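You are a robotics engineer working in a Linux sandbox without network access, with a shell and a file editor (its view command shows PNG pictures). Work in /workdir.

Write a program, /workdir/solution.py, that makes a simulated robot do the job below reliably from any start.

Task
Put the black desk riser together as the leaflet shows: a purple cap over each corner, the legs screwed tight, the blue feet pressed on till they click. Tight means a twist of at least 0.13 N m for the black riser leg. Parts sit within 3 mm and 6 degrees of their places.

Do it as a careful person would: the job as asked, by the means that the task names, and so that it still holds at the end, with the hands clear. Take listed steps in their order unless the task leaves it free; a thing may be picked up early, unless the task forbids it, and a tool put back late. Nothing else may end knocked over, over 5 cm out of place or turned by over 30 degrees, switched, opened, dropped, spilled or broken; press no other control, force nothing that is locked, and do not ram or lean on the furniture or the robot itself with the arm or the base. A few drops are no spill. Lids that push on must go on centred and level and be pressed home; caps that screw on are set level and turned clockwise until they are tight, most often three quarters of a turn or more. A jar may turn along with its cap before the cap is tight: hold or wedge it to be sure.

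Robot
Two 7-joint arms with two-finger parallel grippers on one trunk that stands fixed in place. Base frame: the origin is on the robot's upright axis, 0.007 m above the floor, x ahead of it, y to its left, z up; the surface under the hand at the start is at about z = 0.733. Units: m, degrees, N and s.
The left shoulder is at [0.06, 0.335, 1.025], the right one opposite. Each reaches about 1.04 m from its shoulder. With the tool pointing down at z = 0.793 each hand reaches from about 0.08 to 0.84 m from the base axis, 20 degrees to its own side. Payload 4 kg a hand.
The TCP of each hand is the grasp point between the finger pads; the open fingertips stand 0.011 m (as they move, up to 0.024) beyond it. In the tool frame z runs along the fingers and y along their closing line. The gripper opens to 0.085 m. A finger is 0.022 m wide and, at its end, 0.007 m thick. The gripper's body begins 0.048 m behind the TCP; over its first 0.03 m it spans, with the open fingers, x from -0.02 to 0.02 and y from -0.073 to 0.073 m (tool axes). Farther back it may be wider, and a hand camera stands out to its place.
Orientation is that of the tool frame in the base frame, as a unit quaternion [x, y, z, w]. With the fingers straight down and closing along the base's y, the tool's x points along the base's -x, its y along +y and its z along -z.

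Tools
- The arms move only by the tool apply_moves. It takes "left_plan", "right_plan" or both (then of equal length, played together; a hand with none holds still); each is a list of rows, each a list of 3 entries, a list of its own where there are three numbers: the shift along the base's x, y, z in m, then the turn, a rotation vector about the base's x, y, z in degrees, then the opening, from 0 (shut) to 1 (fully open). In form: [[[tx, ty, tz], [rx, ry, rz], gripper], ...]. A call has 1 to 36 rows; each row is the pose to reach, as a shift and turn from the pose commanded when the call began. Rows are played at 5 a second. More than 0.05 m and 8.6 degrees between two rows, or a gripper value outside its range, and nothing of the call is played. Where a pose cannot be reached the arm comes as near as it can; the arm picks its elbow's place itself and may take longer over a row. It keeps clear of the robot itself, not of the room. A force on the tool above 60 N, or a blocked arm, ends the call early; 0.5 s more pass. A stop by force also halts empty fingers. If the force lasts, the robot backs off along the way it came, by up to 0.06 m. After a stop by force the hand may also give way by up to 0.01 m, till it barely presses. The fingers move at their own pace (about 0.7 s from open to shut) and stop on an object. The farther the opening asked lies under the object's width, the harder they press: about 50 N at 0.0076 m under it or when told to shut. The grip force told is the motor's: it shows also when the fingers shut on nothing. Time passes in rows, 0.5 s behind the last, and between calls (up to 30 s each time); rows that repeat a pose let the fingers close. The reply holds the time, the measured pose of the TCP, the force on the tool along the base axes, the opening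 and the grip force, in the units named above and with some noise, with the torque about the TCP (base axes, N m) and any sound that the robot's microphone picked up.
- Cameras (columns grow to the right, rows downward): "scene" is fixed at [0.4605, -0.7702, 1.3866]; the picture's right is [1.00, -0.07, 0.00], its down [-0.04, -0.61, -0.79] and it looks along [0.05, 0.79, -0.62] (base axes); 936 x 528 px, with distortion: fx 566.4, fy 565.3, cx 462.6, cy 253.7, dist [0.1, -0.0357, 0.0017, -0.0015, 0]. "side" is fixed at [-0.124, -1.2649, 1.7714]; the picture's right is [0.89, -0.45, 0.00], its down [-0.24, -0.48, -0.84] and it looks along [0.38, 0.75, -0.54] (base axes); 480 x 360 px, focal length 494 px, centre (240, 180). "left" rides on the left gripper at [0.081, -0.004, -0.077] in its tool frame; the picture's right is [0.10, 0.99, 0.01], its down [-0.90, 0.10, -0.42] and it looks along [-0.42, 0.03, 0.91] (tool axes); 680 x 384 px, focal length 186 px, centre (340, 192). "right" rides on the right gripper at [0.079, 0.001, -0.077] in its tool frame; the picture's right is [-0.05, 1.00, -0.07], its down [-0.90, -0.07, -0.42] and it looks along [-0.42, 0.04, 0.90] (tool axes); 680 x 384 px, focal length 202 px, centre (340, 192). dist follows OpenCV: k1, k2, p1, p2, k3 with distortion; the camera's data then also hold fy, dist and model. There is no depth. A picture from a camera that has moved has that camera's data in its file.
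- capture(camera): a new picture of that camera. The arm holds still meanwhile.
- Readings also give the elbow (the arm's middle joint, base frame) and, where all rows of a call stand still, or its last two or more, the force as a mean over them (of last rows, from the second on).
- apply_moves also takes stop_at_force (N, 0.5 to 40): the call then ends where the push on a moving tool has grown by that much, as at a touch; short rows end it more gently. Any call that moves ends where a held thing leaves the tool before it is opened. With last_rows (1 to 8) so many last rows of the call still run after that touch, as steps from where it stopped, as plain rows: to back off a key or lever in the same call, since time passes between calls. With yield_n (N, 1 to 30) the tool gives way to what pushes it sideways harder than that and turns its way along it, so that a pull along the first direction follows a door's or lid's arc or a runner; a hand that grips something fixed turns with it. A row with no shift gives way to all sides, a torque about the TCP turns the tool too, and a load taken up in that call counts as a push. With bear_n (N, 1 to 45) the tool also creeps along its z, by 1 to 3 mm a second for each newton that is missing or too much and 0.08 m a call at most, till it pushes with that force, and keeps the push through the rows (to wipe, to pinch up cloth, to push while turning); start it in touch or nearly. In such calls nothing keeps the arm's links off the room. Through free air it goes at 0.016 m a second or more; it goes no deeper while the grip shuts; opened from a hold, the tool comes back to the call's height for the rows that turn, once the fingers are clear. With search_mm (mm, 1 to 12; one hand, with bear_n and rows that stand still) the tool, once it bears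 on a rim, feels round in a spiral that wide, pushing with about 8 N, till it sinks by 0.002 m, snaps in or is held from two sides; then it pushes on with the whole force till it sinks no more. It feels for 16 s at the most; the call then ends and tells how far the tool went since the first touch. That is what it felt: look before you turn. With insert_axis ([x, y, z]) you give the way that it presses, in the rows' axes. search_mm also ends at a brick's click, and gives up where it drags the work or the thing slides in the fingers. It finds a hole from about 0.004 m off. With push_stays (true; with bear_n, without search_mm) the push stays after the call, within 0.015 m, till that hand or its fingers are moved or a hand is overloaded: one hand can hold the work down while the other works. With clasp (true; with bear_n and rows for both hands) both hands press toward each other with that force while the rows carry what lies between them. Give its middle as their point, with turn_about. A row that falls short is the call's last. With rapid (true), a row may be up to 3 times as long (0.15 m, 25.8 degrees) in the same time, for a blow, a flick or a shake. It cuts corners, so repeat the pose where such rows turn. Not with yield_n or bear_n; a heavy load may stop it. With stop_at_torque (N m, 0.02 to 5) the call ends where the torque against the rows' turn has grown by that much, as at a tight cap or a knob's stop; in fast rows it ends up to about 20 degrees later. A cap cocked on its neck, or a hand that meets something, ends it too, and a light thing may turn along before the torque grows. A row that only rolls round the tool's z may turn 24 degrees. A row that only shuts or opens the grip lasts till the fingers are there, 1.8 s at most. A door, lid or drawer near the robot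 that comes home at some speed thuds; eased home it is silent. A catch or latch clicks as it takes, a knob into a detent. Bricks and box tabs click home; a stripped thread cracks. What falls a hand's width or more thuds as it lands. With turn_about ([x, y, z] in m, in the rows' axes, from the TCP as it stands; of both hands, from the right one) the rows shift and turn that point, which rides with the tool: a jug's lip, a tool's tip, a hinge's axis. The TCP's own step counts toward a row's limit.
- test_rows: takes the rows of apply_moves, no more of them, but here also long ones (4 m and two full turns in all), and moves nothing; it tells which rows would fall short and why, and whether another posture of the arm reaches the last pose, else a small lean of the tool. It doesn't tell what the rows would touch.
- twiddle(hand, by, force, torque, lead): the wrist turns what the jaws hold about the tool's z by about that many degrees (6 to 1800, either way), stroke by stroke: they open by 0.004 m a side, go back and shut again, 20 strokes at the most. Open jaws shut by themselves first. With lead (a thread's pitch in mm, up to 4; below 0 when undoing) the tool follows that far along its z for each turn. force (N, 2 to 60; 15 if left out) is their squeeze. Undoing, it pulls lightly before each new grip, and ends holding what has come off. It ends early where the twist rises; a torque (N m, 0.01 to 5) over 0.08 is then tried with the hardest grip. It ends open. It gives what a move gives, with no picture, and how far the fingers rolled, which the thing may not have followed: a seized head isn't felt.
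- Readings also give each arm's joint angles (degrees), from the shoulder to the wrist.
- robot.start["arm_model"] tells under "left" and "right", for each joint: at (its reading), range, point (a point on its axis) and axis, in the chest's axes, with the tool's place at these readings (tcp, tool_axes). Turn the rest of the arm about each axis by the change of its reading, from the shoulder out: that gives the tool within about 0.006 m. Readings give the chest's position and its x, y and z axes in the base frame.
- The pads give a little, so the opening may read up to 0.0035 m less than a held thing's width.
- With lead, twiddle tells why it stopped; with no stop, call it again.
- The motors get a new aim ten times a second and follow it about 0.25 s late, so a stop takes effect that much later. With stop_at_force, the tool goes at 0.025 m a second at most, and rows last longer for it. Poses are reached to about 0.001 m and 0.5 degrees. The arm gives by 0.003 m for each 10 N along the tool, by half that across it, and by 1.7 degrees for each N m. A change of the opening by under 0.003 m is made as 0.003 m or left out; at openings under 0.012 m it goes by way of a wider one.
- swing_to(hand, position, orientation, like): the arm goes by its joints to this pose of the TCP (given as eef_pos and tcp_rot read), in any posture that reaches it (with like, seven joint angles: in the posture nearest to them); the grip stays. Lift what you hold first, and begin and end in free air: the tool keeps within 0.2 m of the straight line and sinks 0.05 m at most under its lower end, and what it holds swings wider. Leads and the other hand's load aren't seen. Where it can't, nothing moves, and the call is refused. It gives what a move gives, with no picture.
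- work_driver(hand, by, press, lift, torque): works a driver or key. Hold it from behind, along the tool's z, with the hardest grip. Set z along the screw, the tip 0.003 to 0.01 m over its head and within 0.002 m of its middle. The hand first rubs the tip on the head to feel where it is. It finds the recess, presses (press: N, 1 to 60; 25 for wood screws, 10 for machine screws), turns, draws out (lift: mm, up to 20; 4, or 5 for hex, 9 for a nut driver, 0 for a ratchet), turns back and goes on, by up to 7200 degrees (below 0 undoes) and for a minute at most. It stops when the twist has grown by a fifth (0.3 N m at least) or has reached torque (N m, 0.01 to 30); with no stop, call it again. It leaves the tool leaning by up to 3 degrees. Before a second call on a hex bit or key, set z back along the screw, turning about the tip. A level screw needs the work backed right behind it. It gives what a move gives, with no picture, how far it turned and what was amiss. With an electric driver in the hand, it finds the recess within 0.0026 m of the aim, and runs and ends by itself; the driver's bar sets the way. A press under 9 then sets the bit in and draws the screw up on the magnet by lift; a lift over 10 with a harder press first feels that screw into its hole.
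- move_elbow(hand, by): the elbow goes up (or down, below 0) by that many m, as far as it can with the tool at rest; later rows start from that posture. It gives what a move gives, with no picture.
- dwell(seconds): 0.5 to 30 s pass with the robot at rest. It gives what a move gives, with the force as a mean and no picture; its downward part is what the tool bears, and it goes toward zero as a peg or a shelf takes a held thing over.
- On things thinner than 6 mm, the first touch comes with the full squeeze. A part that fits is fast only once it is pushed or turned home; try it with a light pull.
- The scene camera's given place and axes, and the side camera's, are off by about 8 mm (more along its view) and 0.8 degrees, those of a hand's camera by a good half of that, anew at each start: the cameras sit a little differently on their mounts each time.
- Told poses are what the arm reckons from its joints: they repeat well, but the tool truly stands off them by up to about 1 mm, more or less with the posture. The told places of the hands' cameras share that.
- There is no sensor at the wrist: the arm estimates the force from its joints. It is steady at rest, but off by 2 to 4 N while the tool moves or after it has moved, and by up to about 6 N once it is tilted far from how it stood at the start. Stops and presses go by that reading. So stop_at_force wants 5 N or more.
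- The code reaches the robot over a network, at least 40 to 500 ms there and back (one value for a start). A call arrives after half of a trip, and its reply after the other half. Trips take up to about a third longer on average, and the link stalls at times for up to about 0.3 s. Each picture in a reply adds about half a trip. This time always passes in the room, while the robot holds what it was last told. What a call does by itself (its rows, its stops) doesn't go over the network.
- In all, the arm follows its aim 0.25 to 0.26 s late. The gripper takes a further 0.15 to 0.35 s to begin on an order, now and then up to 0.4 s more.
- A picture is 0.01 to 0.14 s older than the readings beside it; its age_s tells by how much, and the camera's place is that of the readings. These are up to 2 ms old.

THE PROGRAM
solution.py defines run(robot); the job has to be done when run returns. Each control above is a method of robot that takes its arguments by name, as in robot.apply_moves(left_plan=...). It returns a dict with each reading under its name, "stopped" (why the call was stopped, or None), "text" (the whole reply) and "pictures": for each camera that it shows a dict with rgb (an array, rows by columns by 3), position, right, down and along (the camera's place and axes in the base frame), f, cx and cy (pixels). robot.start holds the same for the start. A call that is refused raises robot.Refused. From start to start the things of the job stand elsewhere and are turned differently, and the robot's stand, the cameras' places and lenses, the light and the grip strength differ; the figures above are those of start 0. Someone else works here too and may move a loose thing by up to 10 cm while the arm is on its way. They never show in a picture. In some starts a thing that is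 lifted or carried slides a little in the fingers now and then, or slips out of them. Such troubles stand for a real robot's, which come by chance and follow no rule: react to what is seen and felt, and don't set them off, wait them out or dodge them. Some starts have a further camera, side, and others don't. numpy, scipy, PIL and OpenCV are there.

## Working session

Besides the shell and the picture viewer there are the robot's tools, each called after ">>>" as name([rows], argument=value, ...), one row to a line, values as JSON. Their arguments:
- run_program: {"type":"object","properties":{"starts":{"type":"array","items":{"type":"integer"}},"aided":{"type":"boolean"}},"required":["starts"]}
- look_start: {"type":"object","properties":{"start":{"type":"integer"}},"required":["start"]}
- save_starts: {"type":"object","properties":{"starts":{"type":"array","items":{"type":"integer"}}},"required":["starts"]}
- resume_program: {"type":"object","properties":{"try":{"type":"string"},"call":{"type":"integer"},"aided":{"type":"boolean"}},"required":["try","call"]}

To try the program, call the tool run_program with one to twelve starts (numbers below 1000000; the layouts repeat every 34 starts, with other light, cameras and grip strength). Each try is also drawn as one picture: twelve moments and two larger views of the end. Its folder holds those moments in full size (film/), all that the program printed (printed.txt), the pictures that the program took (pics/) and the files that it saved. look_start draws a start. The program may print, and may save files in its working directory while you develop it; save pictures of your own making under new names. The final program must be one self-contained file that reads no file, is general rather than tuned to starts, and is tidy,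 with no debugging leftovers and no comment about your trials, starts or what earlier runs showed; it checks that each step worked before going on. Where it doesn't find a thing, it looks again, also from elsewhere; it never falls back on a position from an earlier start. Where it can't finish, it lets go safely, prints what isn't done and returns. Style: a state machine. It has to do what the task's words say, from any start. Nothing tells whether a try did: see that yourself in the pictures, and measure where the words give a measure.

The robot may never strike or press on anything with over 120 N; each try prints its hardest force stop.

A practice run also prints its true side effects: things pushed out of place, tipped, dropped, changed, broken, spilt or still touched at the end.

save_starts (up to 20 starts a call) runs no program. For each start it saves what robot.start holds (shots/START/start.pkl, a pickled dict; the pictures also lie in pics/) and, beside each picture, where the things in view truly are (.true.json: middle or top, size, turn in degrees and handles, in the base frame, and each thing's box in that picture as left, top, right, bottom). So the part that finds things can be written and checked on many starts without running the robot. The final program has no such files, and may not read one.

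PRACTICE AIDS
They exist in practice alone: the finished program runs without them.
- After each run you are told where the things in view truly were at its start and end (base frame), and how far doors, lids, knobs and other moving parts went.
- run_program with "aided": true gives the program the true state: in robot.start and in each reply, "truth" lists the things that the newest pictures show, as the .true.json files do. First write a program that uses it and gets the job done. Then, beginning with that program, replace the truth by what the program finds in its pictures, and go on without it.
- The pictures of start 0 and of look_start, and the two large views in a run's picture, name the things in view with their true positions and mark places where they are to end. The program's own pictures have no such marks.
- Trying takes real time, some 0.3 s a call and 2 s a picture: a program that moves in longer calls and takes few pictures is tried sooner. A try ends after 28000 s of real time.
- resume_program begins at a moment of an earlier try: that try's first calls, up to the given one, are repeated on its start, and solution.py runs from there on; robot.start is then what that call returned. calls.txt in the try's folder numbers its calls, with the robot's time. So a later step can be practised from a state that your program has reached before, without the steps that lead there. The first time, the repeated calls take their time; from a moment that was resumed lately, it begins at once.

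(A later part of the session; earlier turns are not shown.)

View /tmp/a.png

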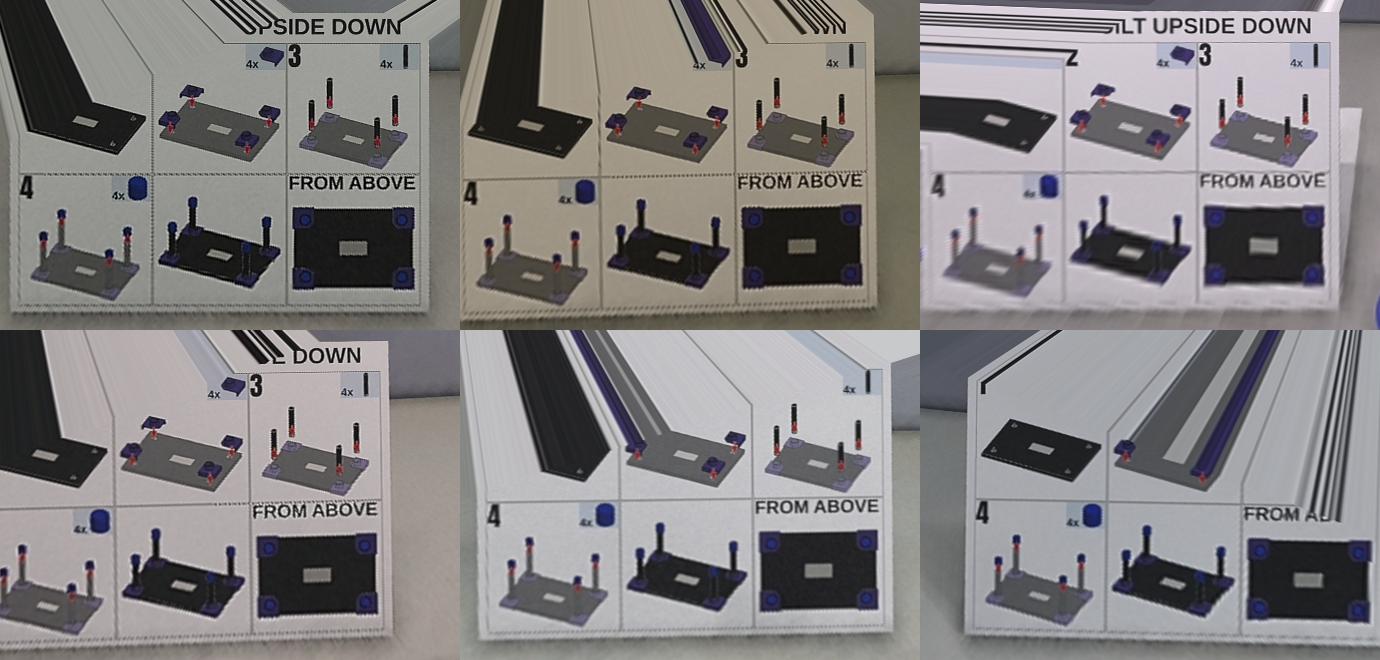

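>>> run_program(starts=[5100,5101,5102,5104,5106,5107,5108,5109,5113,5116,5128,5132], aided=false)

```text
start 5100: the program ran to its end; ended at 1170 s after 771 calls; force stops 0; side effects: none; picture: runs/034_start5100/film.png
truly, at the start (base frame, m): black riser top middle [0.522, -0.028, 0.745], turned -90.0 degrees; purple corner cap middle [0.578, 0.415, 0.748], turned 101.0 degrees; purple corner cap middle [0.744, 0.261, 0.748], turned 105.0 degrees; purple corner cap middle [0.486, 0.424, 0.748], turned -65.0 degrees; purple corner cap middle [0.516, 0.253, 0.757], turned 82.0 degrees; black riser leg middle [0.583, -0.295, 0.804], turned -61.0 degrees; blue foot middle [0.591, 0.325, 0.755], turned -149.0 degrees; black riser leg middle [0.573, -0.416, 0.804], turned 123.0 degrees; blue foot middle [0.384, 0.012, 0.746], turned 126.0 degrees; black riser leg middle [0.502, -0.297, 0.804], turned 28.0 degrees; blue foot middle [0.651, -0.295, 0.755], turned -114.0 degrees; black riser leg middle [0.49, -0.367, 0.804], turned -6.0 degrees; blue foot middle [0.645, -0.369, 0.755], turned 55.0 degrees; corner cap board middle [0.54, 0.273, 0.748], turned -93.0 degrees; leg board middle [0.51, -0.336, 0.743], turned -97.0 degrees; riser leaflet middle [0.882, -0.069, 0.865], turned -84.0 degrees
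truly, at the end (base frame, m): black riser top middle [0.519, -0.029, 0.745], turned -90.0 degrees; purple corner cap middle [0.437, 0.109, 0.749], turned 89.0 degrees; purple corner cap middle [0.6, -0.166, 0.749], turned -90.0 degrees; purple corner cap middle [0.435, -0.165, 0.749], turned 179.0 degrees; purple corner cap middle [0.603, 0.106, 0.749], turned -1.0 degrees; black riser leg middle [0.441, -0.16, 0.811], turned 56.0 degrees; blue foot middle [0.443, 0.103, 0.865], turned 122.0 degrees; black riser leg middle [0.598, 0.102, 0.811], turned -80.0 degrees; blue foot middle [0.598, 0.102, 0.865], turned 127.0 degrees; black riser leg middle [0.596, -0.161, 0.811], turned 130.0 degrees; blue foot middle [0.596, -0.161, 0.865], turned -24.0 degrees; black riser leg middle [0.443, 0.103, 0.811], turned 173.0 degrees; blue foot middle [0.441, -0.16, 0.865], turned 56.0 degrees; leg board middle [0.51, -0.336, 0.743], turned -97.0 degrees
A foot is not where it was.
The riser is assembled.

start 5101: the simulator could not run this start; take another

start 5102: the program ran to its end; ended at 1378 s after 816 calls; force stops 0; side effects: none; picture: runs/034_start5102/film.png
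truly, at the start (base frame, m): black riser top middle [0.619, -0.001, 0.759], turned -93.0 degrees; purple corner cap middle [0.587, 0.426, 0.761], turned -162.0 degrees; purple corner cap middle [0.461, 0.064, 0.761], turned -82.0 degrees; purple corner cap middle [0.77, 0.228, 0.766], turned 168.0 degrees; purple corner cap middle [0.672, 0.267, 0.77], turned -58.0 degrees; black riser leg middle [0.666, -0.298, 0.816], turned 157.0 degrees; blue foot middle [0.459, 0.36, 0.759], turned -30.0 degrees; black riser leg middle [0.636, -0.402, 0.816], turned 18.0 degrees; blue foot middle [0.702, 0.363, 0.768], turned 38.0 degrees; black riser leg middle [0.59, -0.246, 0.816], turned 146.0 degrees; blue foot middle [0.464, -0.115, 0.759], turned 65.0 degrees; black riser leg middle [0.562, -0.352, 0.816], turned 40.0 degrees; blue foot middle [0.462, -0.436, 0.759], turned 62.0 degrees; corner cap board middle [0.617, 0.278, 0.761], turned -93.0 degrees; leg board middle [0.583, -0.319, 0.756], turned -102.0 degrees
truly, at the end (base frame, m): black riser top middle [0.623, 0.002, 0.759], turned -94.0 degrees; purple corner cap middle [0.533, -0.124, 0.762], turned 177.0 degrees; purple corner cap middle [0.552, 0.141, 0.762], turned 87.0 degrees; purple corner cap middle [0.694, -0.136, 0.762], turned -93.0 degrees; purple corner cap middle [0.712, 0.128, 0.762], turned -4.0 degrees; black riser leg middle [0.707, 0.124, 0.822], turned -74.0 degrees; blue foot middle [0.557, 0.135, 0.875], turned -125.0 degrees; black riser leg middle [0.557, 0.135, 0.822], turned 116.0 degrees; blue foot middle [0.538, -0.12, 0.875], turned 108.0 degrees; black riser leg middle [0.538, -0.12, 0.822], turned -98.0 degrees; blue foot middle [0.707, 0.124, 0.875], turned -44.0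 degrees; black riser leg middle [0.688, -0.131, 0.822], turned 66.0 degrees; blue foot middle [0.688, -0.131, 0.875], turned 148.0 degrees
find_top: the pictures of the top do not agree
The riser is assembled.

start 5104: the program ran to its end; ended at 1412 s after 777 calls; force stops 0; side effects: none; picture: runs/034_start5104/film.png
truly, at the start (base frame, m): black riser top middle [0.543, 0.079, 0.742], turned -90.0 degrees; purple corner cap middle [0.533, 0.377, 0.753], turned -129.0 degrees; purple corner cap middle [0.33, 0.22, 0.744], turned -4.0 degrees; purple corner cap middle [0.49, 0.518, 0.744], turned -64.0 degrees; purple corner cap middle [0.594, 0.319, 0.753], turned 95.0 degrees; black riser leg middle [0.602, -0.183, 0.793], turned -31.0 degrees; blue foot middle [0.37, 0.512, 0.742], turned 105.0 degrees; black riser leg middle [0.653, -0.25, 0.793], turned -130.0 degrees; blue foot middle [0.708, 0.371, 0.742], turned 138.0 degrees; black riser leg middle [0.547, -0.157, 0.793], turned -6.0 degrees; blue foot middle [0.53, -0.319, 0.751], turned -70.0 degrees; black riser leg middle [0.57, -0.252, 0.793], turned -105.0 degrees; blue foot middle [0.467, -0.262, 0.751], turned -67.0 degrees; corner cap board middle [0.465, 0.356, 0.746], turned -72.0 degrees; leg board middle [0.566, -0.224, 0.74], turned -79.0 degrees
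truly, at the end (base frame, m): black riser top middle [0.539, 0.081, 0.742], turned -92.0 degrees; purple corner cap middle [0.464, -0.035, 0.745], turned -180.0 degrees; purple corner cap middle [0.614, 0.196, 0.745], turned -2.0 degrees; purple corner cap middle [0.471, 0.2, 0.745], turned 88.0 degrees; purple corner cap middle [0.606, -0.039, 0.745], turned -92.0 degrees; black riser leg middle [0.476, 0.196, 0.799], turned -178.0 degrees; blue foot middle [0.609, 0.192, 0.845], turned 103.0 degrees; black riser leg middle [0.609, 0.192, 0.799], turned 68.0 degrees; blue foot middle [0.476, 0.196, 0.845], turned 33.0 degrees; black riser leg middle [0.602, -0.035, 0.799], turned 146.0 degrees; blue foot middle [0.469, -0.03, 0.845], turned -72.0 degrees; black riser leg middle [0.469, -0.03, 0.799], turned 61.0 degrees; blue foot middle [0.602, -0.035, 0.845], turned 21.0 degrees; corner cap board middle [0.465, 0.356, 0.746], turned -72.0 degrees
A foot is not where it was.
The riser is assembled.

start 5106: the program ran to its end; ended at 1219 s after 736 calls; force stops 0; side effects: none; picture: runs/034_start5106/film.png
truly, at the start (base frame, m): black riser top middle [0.607, 0.108, 0.75], turned -67.0 degrees; purple corner cap middle [0.62, 0.521, 0.761], turned 57.0 degrees; purple corner cap middle [0.435, 0.318, 0.761], turned -109.0 degrees; purple corner cap middle [0.359, 0.417, 0.756], turned 170.0 degrees; purple corner cap middle [0.463, 0.51, 0.761], turned -139.0 degrees; black riser leg middle [0.661, -0.091, 0.802], turned -43.0 degrees; blue foot middle [0.475, 0.575, 0.75], turned -70.0 degrees; black riser leg middle [0.699, -0.213, 0.802], turned 115.0 degrees; blue foot middle [0.527, 0.348, 0.759], turned -172.0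 degrees; black riser leg middle [0.61, -0.137, 0.802], turned -159.0 degrees; blue foot middle [0.619, -0.093, 0.759], turned 83.0 degrees; black riser leg middle [0.636, -0.207, 0.802], turned -114.0 degrees; blue foot middle [0.648, -0.314, 0.75], turned -42.0 degrees; corner cap board middle [0.521, 0.419, 0.752], turned -80.0 degrees; leg board middle [0.625, -0.183, 0.748], turned -66.0 degrees
truly, at the end (base frame, m): black riser top middle [0.607, 0.109, 0.75], turned -69.0 degrees; purple corner cap middle [0.582, -0.031, 0.753], turned -159.0 degrees; purple corner cap middle [0.632, 0.248, 0.753], turned 22.0 degrees; purple corner cap middle [0.495, 0.196, 0.753], turned 110.0 degrees; purple corner cap middle [0.718, 0.022, 0.753], turned -69.0 degrees; black riser leg middle [0.501, 0.193, 0.808], turned -90.0 degrees; blue foot middle [0.501, 0.193, 0.857], turned -139.0 degrees; black riser leg middle [0.629, 0.242, 0.808], turned 80.0 degrees; blue foot middle [0.629, 0.242, 0.857], turned -153.0 degrees; black riser leg middle [0.713, 0.025, 0.808], turned 147.0 degrees; blue foot middle [0.585, -0.025, 0.857], turned -134.0 degrees; black riser leg middle [0.585, -0.025, 0.808], turned -142.0 degrees; blue foot middle [0.713, 0.025, 0.857], turned 10.0 degrees; corner cap board middle [0.523, 0.417, 0.752], turned -82.0 degrees
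The riser is assembled.

start 5107: the program ran to its end; ended at 1643 s after 922 calls; force stops 0; side effects: none; picture: runs/034_start5107/film.png
truly, at the start (base frame, m): black riser top middle [0.594, 0.094, 0.753], turned -74.0 degrees; purple corner cap middle [0.715, 0.506, 0.755], turned -114.0 degrees; purple corner cap middle [0.52, 0.512, 0.756], turned 30.0 degrees; purple corner cap middle [0.758, 0.36, 0.755], turned 118.0 degrees; purple corner cap middle [0.429, 0.45, 0.759], turned 24.0 degrees; black riser leg middle [0.668, -0.153, 0.804], turned -80.0 degrees; blue foot middle [0.533, 0.377, 0.763], turned -85.0 degrees; black riser leg middle [0.652, -0.278, 0.804], turned 145.0 degrees; blue foot middle [0.532, 0.289, 0.763], turned 123.0 degrees; black riser leg middle [0.591, -0.156, 0.804], turned -109.0 degrees; blue foot middle [0.442, -0.039, 0.754], turned 89.0 degrees; black riser leg middle [0.577, -0.236, 0.804], turned -54.0 degrees; blue foot middle [0.445, -0.34, 0.754], turned 173.0 degrees; leg board middle [0.592, -0.217, 0.751], turned -89.0 degrees; corner cap board middle [0.587, 0.369, 0.757], turned -87.0 degrees
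truly, at the end (base frame, m): black riser top middle [0.589, 0.087, 0.753], turned -68.0 degrees; purple corner cap middle [0.612, 0.223, 0.757], turned 20.0 degrees; purple corner cap middle [0.699, 0.004, 0.757], turned -67.0 degrees; purple corner cap middle [0.479, 0.17, 0.757], turned 111.0 degrees; purple corner cap middle [0.567, -0.049, 0.757], turned -159.0 degrees; black riser leg middle [0.693, 0.007, 0.81], turned -85.0 degrees; blue foot middle [0.609, 0.216, 0.857], turned -63.0 degrees; black riser leg middle [0.609, 0.216, 0.81], turned -147.0 degrees; blue foot middle [0.485, 0.167, 0.857], turned 55.0 degrees; black riser leg middle [0.569, -0.043, 0.81], turned -178.0 degrees; blue foot middle [0.569, -0.043, 0.857], turned 110.0 degrees; black riser leg middle [0.485, 0.167, 0.81], turned 30.0 degrees; blue foot middle [0.693, 0.007, 0.857], turned -75.0 degrees
try_leg: the leg does not get tight
The riser is assembled.

start 5108: the program ran to its end; ended at 1292 s after 754 calls; force stops 0; side effects: none; picture: runs/034_start5108/film.png
truly, at the start (base frame, m): black riser top middle [0.625, -0.054, 0.75], turned -78.0 degrees; purple corner cap middle [0.472, 0.256, 0.762], turned -58.0 degrees; purple corner cap middle [0.74, 0.318, 0.752], turned -4.0 degrees; purple corner cap middle [0.727, 0.202, 0.751], turned 147.0 degrees; purple corner cap middle [0.585, 0.295, 0.761], turned 16.0 degrees; black riser leg middle [0.651, -0.281, 0.803], turned -94.0 degrees; blue foot middle [0.44, 0.308, 0.758], turned -80.0 degrees; black riser leg middle [0.674, -0.392, 0.803], turned 24.0 degrees; blue foot middle [0.738, 0.104, 0.75], turned -136.0 degrees; black riser leg middle [0.572, -0.301, 0.803], turned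 -96.0 degrees; blue foot middle [0.504, -0.491, 0.75], turned 28.0 degrees; black riser leg middle [0.582, -0.398, 0.803], turned 46.0 degrees; blue foot middle [0.561, -0.453, 0.759], turned 148.0 degrees; leg board middle [0.609, -0.347, 0.747], turned -76.0 degrees; corner cap board middle [0.556, 0.225, 0.752], turned -78.0 degrees
truly, at the end (base frame, m): black riser top middle [0.625, -0.05, 0.75], turned -79.0 degrees; purple corner cap middle [0.529, 0.057, 0.753], turned 101.0 degrees; purple corner cap middle [0.576, -0.183, 0.753], turned -169.0 degrees; purple corner cap middle [0.721, -0.156, 0.753], turned -78.0 degrees; purple corner cap middle [0.674, 0.084, 0.753], turned 11.0 degrees; black riser leg middle [0.579, -0.178, 0.808], turned 155.0 degrees; blue foot middle [0.671, 0.079, 0.857], turned -35.0 degrees; black riser leg middle [0.671, 0.079, 0.808], turned -88.0 degrees; blue foot middle [0.715, -0.152, 0.857], turned -110.0 degrees; black riser leg middle [0.534, 0.052, 0.808], turned 137.0 degrees; blue foot middle [0.534, 0.052, 0.857], turned 130.0 degrees; black riser leg middle [0.715, -0.152, 0.808], turned -143.0 degrees; blue foot middle [0.579, -0.178, 0.857], turned 159.0 degrees
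carry: the left arm was stopped in row 10 (left hand): the held thing left the tool; the commanded pose is now the measured one
The foot slipped out of the fingers.
The riser is assembled.

start 5109: the program ran to its end; ended at 1400 s after 760 calls; force stops 0; side effects: none; picture: runs/034_start5109/film.png
truly, at the start (base frame, m): black riser top middle [0.583, -0.034, 0.749], turned -117.0 degrees; purple corner cap middle [0.546, 0.309, 0.762], turned -75.0 degrees; purple corner cap middle [0.431, 0.066, 0.751], turned -27.0 degrees; purple corner cap middle [0.655, 0.375, 0.756], turned -102.0 degrees; purple corner cap middle [0.633, 0.201, 0.762], turned -135.0 degrees; black riser leg middle [0.564, -0.313, 0.802], turned -65.0 degrees; blue foot middle [0.755, 0.279, 0.758], turned -80.0 degrees; black riser leg middle [0.541, -0.389, 0.802], turned -32.0 degrees; blue foot middle [0.807, 0.141, 0.749], turned 51.0 degrees; black riser leg middle [0.503, -0.267, 0.802], turned -6.0 degrees; blue foot middle [0.336, -0.343, 0.749], turned 86.0 degrees; black riser leg middle [0.457, -0.372, 0.802], turned -71.0 degrees; blue foot middle [0.653, -0.411, 0.749], turned 155.0 degrees; leg board middle [0.496, -0.33, 0.747], turned -96.0 degrees; corner cap board middle [0.622, 0.257, 0.752], turned -95.0 degrees; riser leaflet middle [0.828, -0.122, 0.871], turned -104.0 degrees
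truly, at the end (base frame, m): black riser top middle [0.583, -0.037, 0.749], turned -116.0 degrees; purple corner cap middle [0.57, 0.105, 0.752], turned 64.0 degrees; purple corner cap middle [0.703, 0.04, 0.752], turned -27.0 degrees; purple corner cap middle [0.597, -0.18, 0.752], turned -114.0 degrees; purple corner cap middle [0.463, -0.114, 0.752], turned 154.0 degrees; black riser leg middle [0.697, 0.038, 0.807], turned -45.0 degrees; blue foot middle [0.697, 0.038, 0.856], turned -47.0 degrees; black riser leg middle [0.572, 0.098, 0.807], turned 11.0 degrees; blue foot middle [0.572, 0.098, 0.856], turned 56.0 degrees; black riser leg middle [0.594, -0.173, 0.807], turned 72.0 degrees; blue foot middle [0.594, -0.173, 0.856], turned 145.0 degrees; black riser leg middle [0.47, -0.113, 0.807], turned -85.0 degrees; blue foot middle [0.47, -0.113, 0.856], turned 129.0 degrees; leg board middle [0.496, -0.33, 0.747], turned -96.0 degrees
carry: the left arm was stopped in row 4 (left hand): the held thing left the tool; the commanded pose is now the measured one
The cap slipped out of the fingers.
The riser is assembled.

start 5113: the program ran to its end; ended at 1346 s after 824 calls; force stops 0; side effects: none; picture: runs/034_start5113/film.png
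truly, at the start (base frame, m): black riser top middle [0.629, -0.063, 0.757], turned -95.0 degrees; purple corner cap middle [0.519, 0.358, 0.764], turned -8.0 degrees; purple corner cap middle [0.462, 0.021, 0.76], turned 88.0 degrees; purple corner cap middle [0.696, 0.384, 0.764], turned -89.0 degrees; purple corner cap middle [0.43, 0.181, 0.76], turned -64.0 degrees; black riser leg middle [0.682, -0.31, 0.809], turned 167.0 degrees; blue foot middle [0.725, 0.247, 0.766], turned 118.0 degrees; black riser leg middle [0.687, -0.409, 0.809], turned -28.0 degrees; blue foot middle [0.76, -0.05, 0.758], turned 124.0 degrees; black riser leg middle [0.595, -0.307, 0.809], turned 16.0 degrees; blue foot middle [0.745, -0.343, 0.766], turned -114.0 degrees; black riser leg middle [0.612, -0.4, 0.809], turned -178.0 degrees; blue foot middle [0.443, -0.191, 0.758], turned 177.0 degrees; corner cap board middle [0.605, 0.257, 0.76], turned -95.0 degrees; leg board middle [0.62, -0.353, 0.755], turned -106.0 degrees
truly, at the end (base frame, m): black riser top middle [0.636, -0.06, 0.757], turned -96.0 degrees; purple corner cap middle [0.575, 0.066, 0.761], turned 85.0 degrees; purple corner cap middle [0.552, -0.172, 0.761], turned 173.0 degrees; purple corner cap middle [0.695, -0.187, 0.761], turned -95.0 degrees; purple corner cap middle [0.719, 0.052, 0.761], turned -5.0 degrees; black riser leg middle [0.556, -0.168, 0.815], turned 96.0 degrees; blue foot middle [0.715, 0.048, 0.863], turned -174.0 degrees; black riser leg middle [0.715, 0.048, 0.815], turned -116.0 degrees; blue foot middle [0.556, -0.168, 0.863], turned 103.0 degrees; black riser leg middle [0.691, -0.181, 0.815], turned -143.0 degrees; blue foot middle [0.58, 0.061, 0.863], turned -29.0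 degrees; black riser leg middle [0.58, 0.061, 0.815], turned 93.0 degrees; blue foot middle [0.691, -0.181, 0.863], turned -144.0 degrees
pick_up: the fingers miss the foot
A foot is not where it was.
The riser is assembled.

start 5116: the program ran to its end; ended at 1326 s after 786 calls; force stops 0; side effects: none; picture: runs/034_start5116/film.png
truly, at the start (base frame, m): black riser top middle [0.54, 0.129, 0.758], turned -73.0 degrees; purple corner cap middle [0.455, 0.565, 0.761], turned -21.0 degrees; purple corner cap middle [0.334, 0.143, 0.761], turned 127.0 degrees; purple corner cap middle [0.263, 0.451, 0.755], turned 87.0 degrees; purple corner cap middle [0.613, 0.403, 0.761], turned -68.0 degrees; black riser leg middle [0.579, -0.105, 0.814], turned -103.0 degrees; blue foot middle [0.368, 0.554, 0.759], turned 69.0 degrees; black riser leg middle [0.589, -0.19, 0.814], turned 176.0 degrees; blue foot middle [0.283, 0.396, 0.76], turned -86.0 degrees; black riser leg middle [0.513, -0.113, 0.814], turned -94.0 degrees; blue foot middle [0.493, -0.238, 0.768], turned 44.0 degrees; black riser leg middle [0.531, -0.189, 0.814], turned 133.0 degrees; blue foot middle [0.37, -0.06, 0.759], turned -39.0 degrees; leg board middle [0.532, -0.161, 0.756], turned -80.0 degrees; corner cap board middle [0.441, 0.416, 0.762], turned -83.0 degrees
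truly, at the end (base frame, m): black riser top middle [0.546, 0.124, 0.758], turned -73.0 degrees; purple corner cap middle [0.658, 0.023, 0.762], turned -73.0 degrees; purple corner cap middle [0.584, 0.269, 0.762], turned 17.0 degrees; purple corner cap middle [0.435, 0.224, 0.762], turned 106.0 degrees; purple corner cap middle [0.51, -0.022, 0.762], turned -163.0 degrees; black riser leg middle [0.58, 0.263, 0.82], turned -86.0 degrees; blue foot middle [0.652, 0.027, 0.871], turned -4.0 degrees; black riser leg middle [0.441, 0.221, 0.82], turned -6.0 degrees; blue foot middle [0.58, 0.263, 0.871], turned 44.0 degrees; black riser leg middle [0.652, 0.027, 0.82], turned -86.0 degrees; blue foot middle [0.441, 0.221, 0.871], turned 150.0 degrees; black riser leg middle [0.513, -0.015, 0.82], turned -99.0 degrees; blue foot middle [0.513, -0.015, 0.871], turned -22.0 degrees; corner cap board middle [0.441, 0.416, 0.762], turned -83.0 degrees
The riser is assembled.

start 5128: the program ran to its end; ended at 1459 s after 784 calls; force stops 0; side effects: none; picture: runs/034_start5128/film.png
truly, at the start (base frame, m): black riser top middle [0.635, 0.075, 0.753], turned -82.0 degrees; purple corner cap middle [0.564, 0.361, 0.765], turned -162.0 degrees; purple corner cap middle [0.789, 0.391, 0.761], turned -15.0 degrees; purple corner cap middle [0.615, 0.482, 0.759], turned -84.0 degrees; purple corner cap middle [0.713, 0.494, 0.76], turned 84.0 degrees; black riser leg middle [0.721, -0.16, 0.811], turned 162.0 degrees; blue foot middle [0.769, 0.307, 0.763], turned -113.0 degrees; black riser leg middle [0.721, -0.267, 0.811], turned 178.0 degrees; blue foot middle [0.703, 0.343, 0.763], turned -114.0 degrees; black riser leg middle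 [0.641, -0.177, 0.811], turned -71.0 degrees; blue foot middle [0.805, -0.24, 0.754], turned -93.0 degrees; black riser leg middle [0.638, -0.268, 0.811], turned 62.0 degrees; blue foot middle [0.817, -0.135, 0.755], turned 101.0 degrees; leg board middle [0.644, -0.239, 0.751], turned -81.0 degrees; corner cap board middle [0.633, 0.373, 0.755], turned -78.0 degrees
truly, at the end (base frame, m): black riser top middle [0.639, 0.078, 0.753], turned -83.0 degrees; purple corner cap middle [0.702, 0.219, 0.757], turned 7.0 degrees; purple corner cap middle [0.735, -0.043, 0.757], turned -82.0 degrees; purple corner cap middle [0.543, 0.199, 0.757], turned 97.0 degrees; purple corner cap middle [0.576, -0.062, 0.757], turned -173.0 degrees; black riser leg middle [0.698, 0.214, 0.817], turned 88.0 degrees; blue foot middle [0.58, -0.057, 0.87], turned -106.0 degrees; black riser leg middle [0.549, 0.195, 0.817], turned 88.0 degrees; blue foot middle [0.698, 0.214, 0.87], turned -106.0 degrees; black riser leg middle [0.58, -0.057, 0.817], turned -171.0 degrees; blue foot middle [0.549, 0.195, 0.87], turned -71.0 degrees; black riser leg middle [0.729, -0.039, 0.817], turned -51.0 degrees; blue foot middle [0.729, -0.039, 0.87], turned -19.0 degrees
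The riser is assembled.

start 5132: the program ran to its end; ended at 1517 s after 834 calls; force stops 0; side effects: none; picture: runs/034_start5132/film.png
truly, at the start (base frame, m): black riser top middle [0.617, -0.147, 0.745], turned -94.0 degrees; purple corner cap middle [0.722, 0.045, 0.752], turned 154.0 degrees; purple corner cap middle [0.503, 0.174, 0.751], turned 73.0 degrees; purple corner cap middle [0.668, 0.175, 0.757], turned 106.0 degrees; purple corner cap middle [0.576, 0.273, 0.747], turned -62.0 degrees; black riser leg middle [0.663, -0.388, 0.799], turned 144.0 degrees; blue foot middle [0.607, 0.042, 0.754], turned 9.0 degrees; black riser leg middle [0.646, -0.524, 0.799], turned 122.0 degrees; blue foot middle [0.734, 0.27, 0.745], turned -134.0 degrees; black riser leg middle [0.566, -0.391, 0.799], turned -30.0 degrees; blue foot middle [0.745, -0.374, 0.746], turned -90.0 degrees; black riser leg middle [0.584, -0.501, 0.799], turned 116.0 degrees; blue foot middle [0.429, -0.295, 0.745], turned -62.0 degrees; leg board middle [0.582, -0.455, 0.743], turned -92.0 degrees; corner cap board middle [0.66, 0.124, 0.747], turned -94.0 degrees; riser leaflet middle [0.933, -0.223, 0.866], turned -112.0 degrees
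truly, at the end (base frame, m): black riser top middle [0.624, -0.149, 0.745], turned -96.0 degrees; purple corner cap middle [0.536, -0.266, 0.748], turned 174.0 degrees; purple corner cap middle [0.561, -0.017, 0.748], turned 85.0 degrees; purple corner cap middle [0.688, -0.281, 0.748], turned -94.0 degrees; purple corner cap middle [0.711, -0.031, 0.748], turned -5.0 degrees; black riser leg middle [0.542, -0.262, 0.805], turned 11.0 degrees; blue foot middle [0.565, -0.022, 0.855], turned -87.0 degrees; black riser leg middle [0.706, -0.036, 0.805], turned -11.0 degrees; blue foot middle [0.706, -0.036, 0.855], turned -155.0 degrees; black riser leg middle [0.683, -0.276, 0.805], turned 110.0 degrees; blue foot middle [0.542, -0.262, 0.855], turned 124.0 degrees; black riser leg middle [0.565, -0.022, 0.805], turned -29.0 degrees; blue foot middle [0.683, -0.276, 0.855], turned 82.0 degrees
carry: the left arm was stopped in row 5 (left hand): the held thing left the tool; the commanded pose is now the measured one
The cap slipped out of the fingers.
A cap is not where it was.
The riser is assembled.
```

```bash
cd /workdir && ls runs | tail -30 && python3 dev/tidy.py; wc -l solution.py; cp solution.py /tmp/solution_034.py; md5sum solution.py
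```

```text
031_start29
031_start3
031_start8
032_start12
032_start20
032_start29
032_start5
033_start4083
033_start4085
033_start4090
033_start4091
033_start4094
033_start4095
033_start4097
033_start4098
033_start4106
033_start4107
033_start4109
033_start4111
034_start5100
034_start5102
034_start5104
034_start5106
034_start5107
034_start5108
034_start5109
034_start5113
034_start5116
034_start5128
034_start5132
long []
unused ['_', '__init__']
undefined ['trouble']
[]
1950 solution.py
79ca74a7c66ad24c0391760b7ef55eb8  solution.py
```

```bash
cd /workdir && ls runs/034_start5107 && cat runs/034_start5107/printed.txt
```

```text
calls.txt
film
film.png
pics
printed.txt
solution.py
try_leg: the leg does not get tight
The riser is assembled.
```

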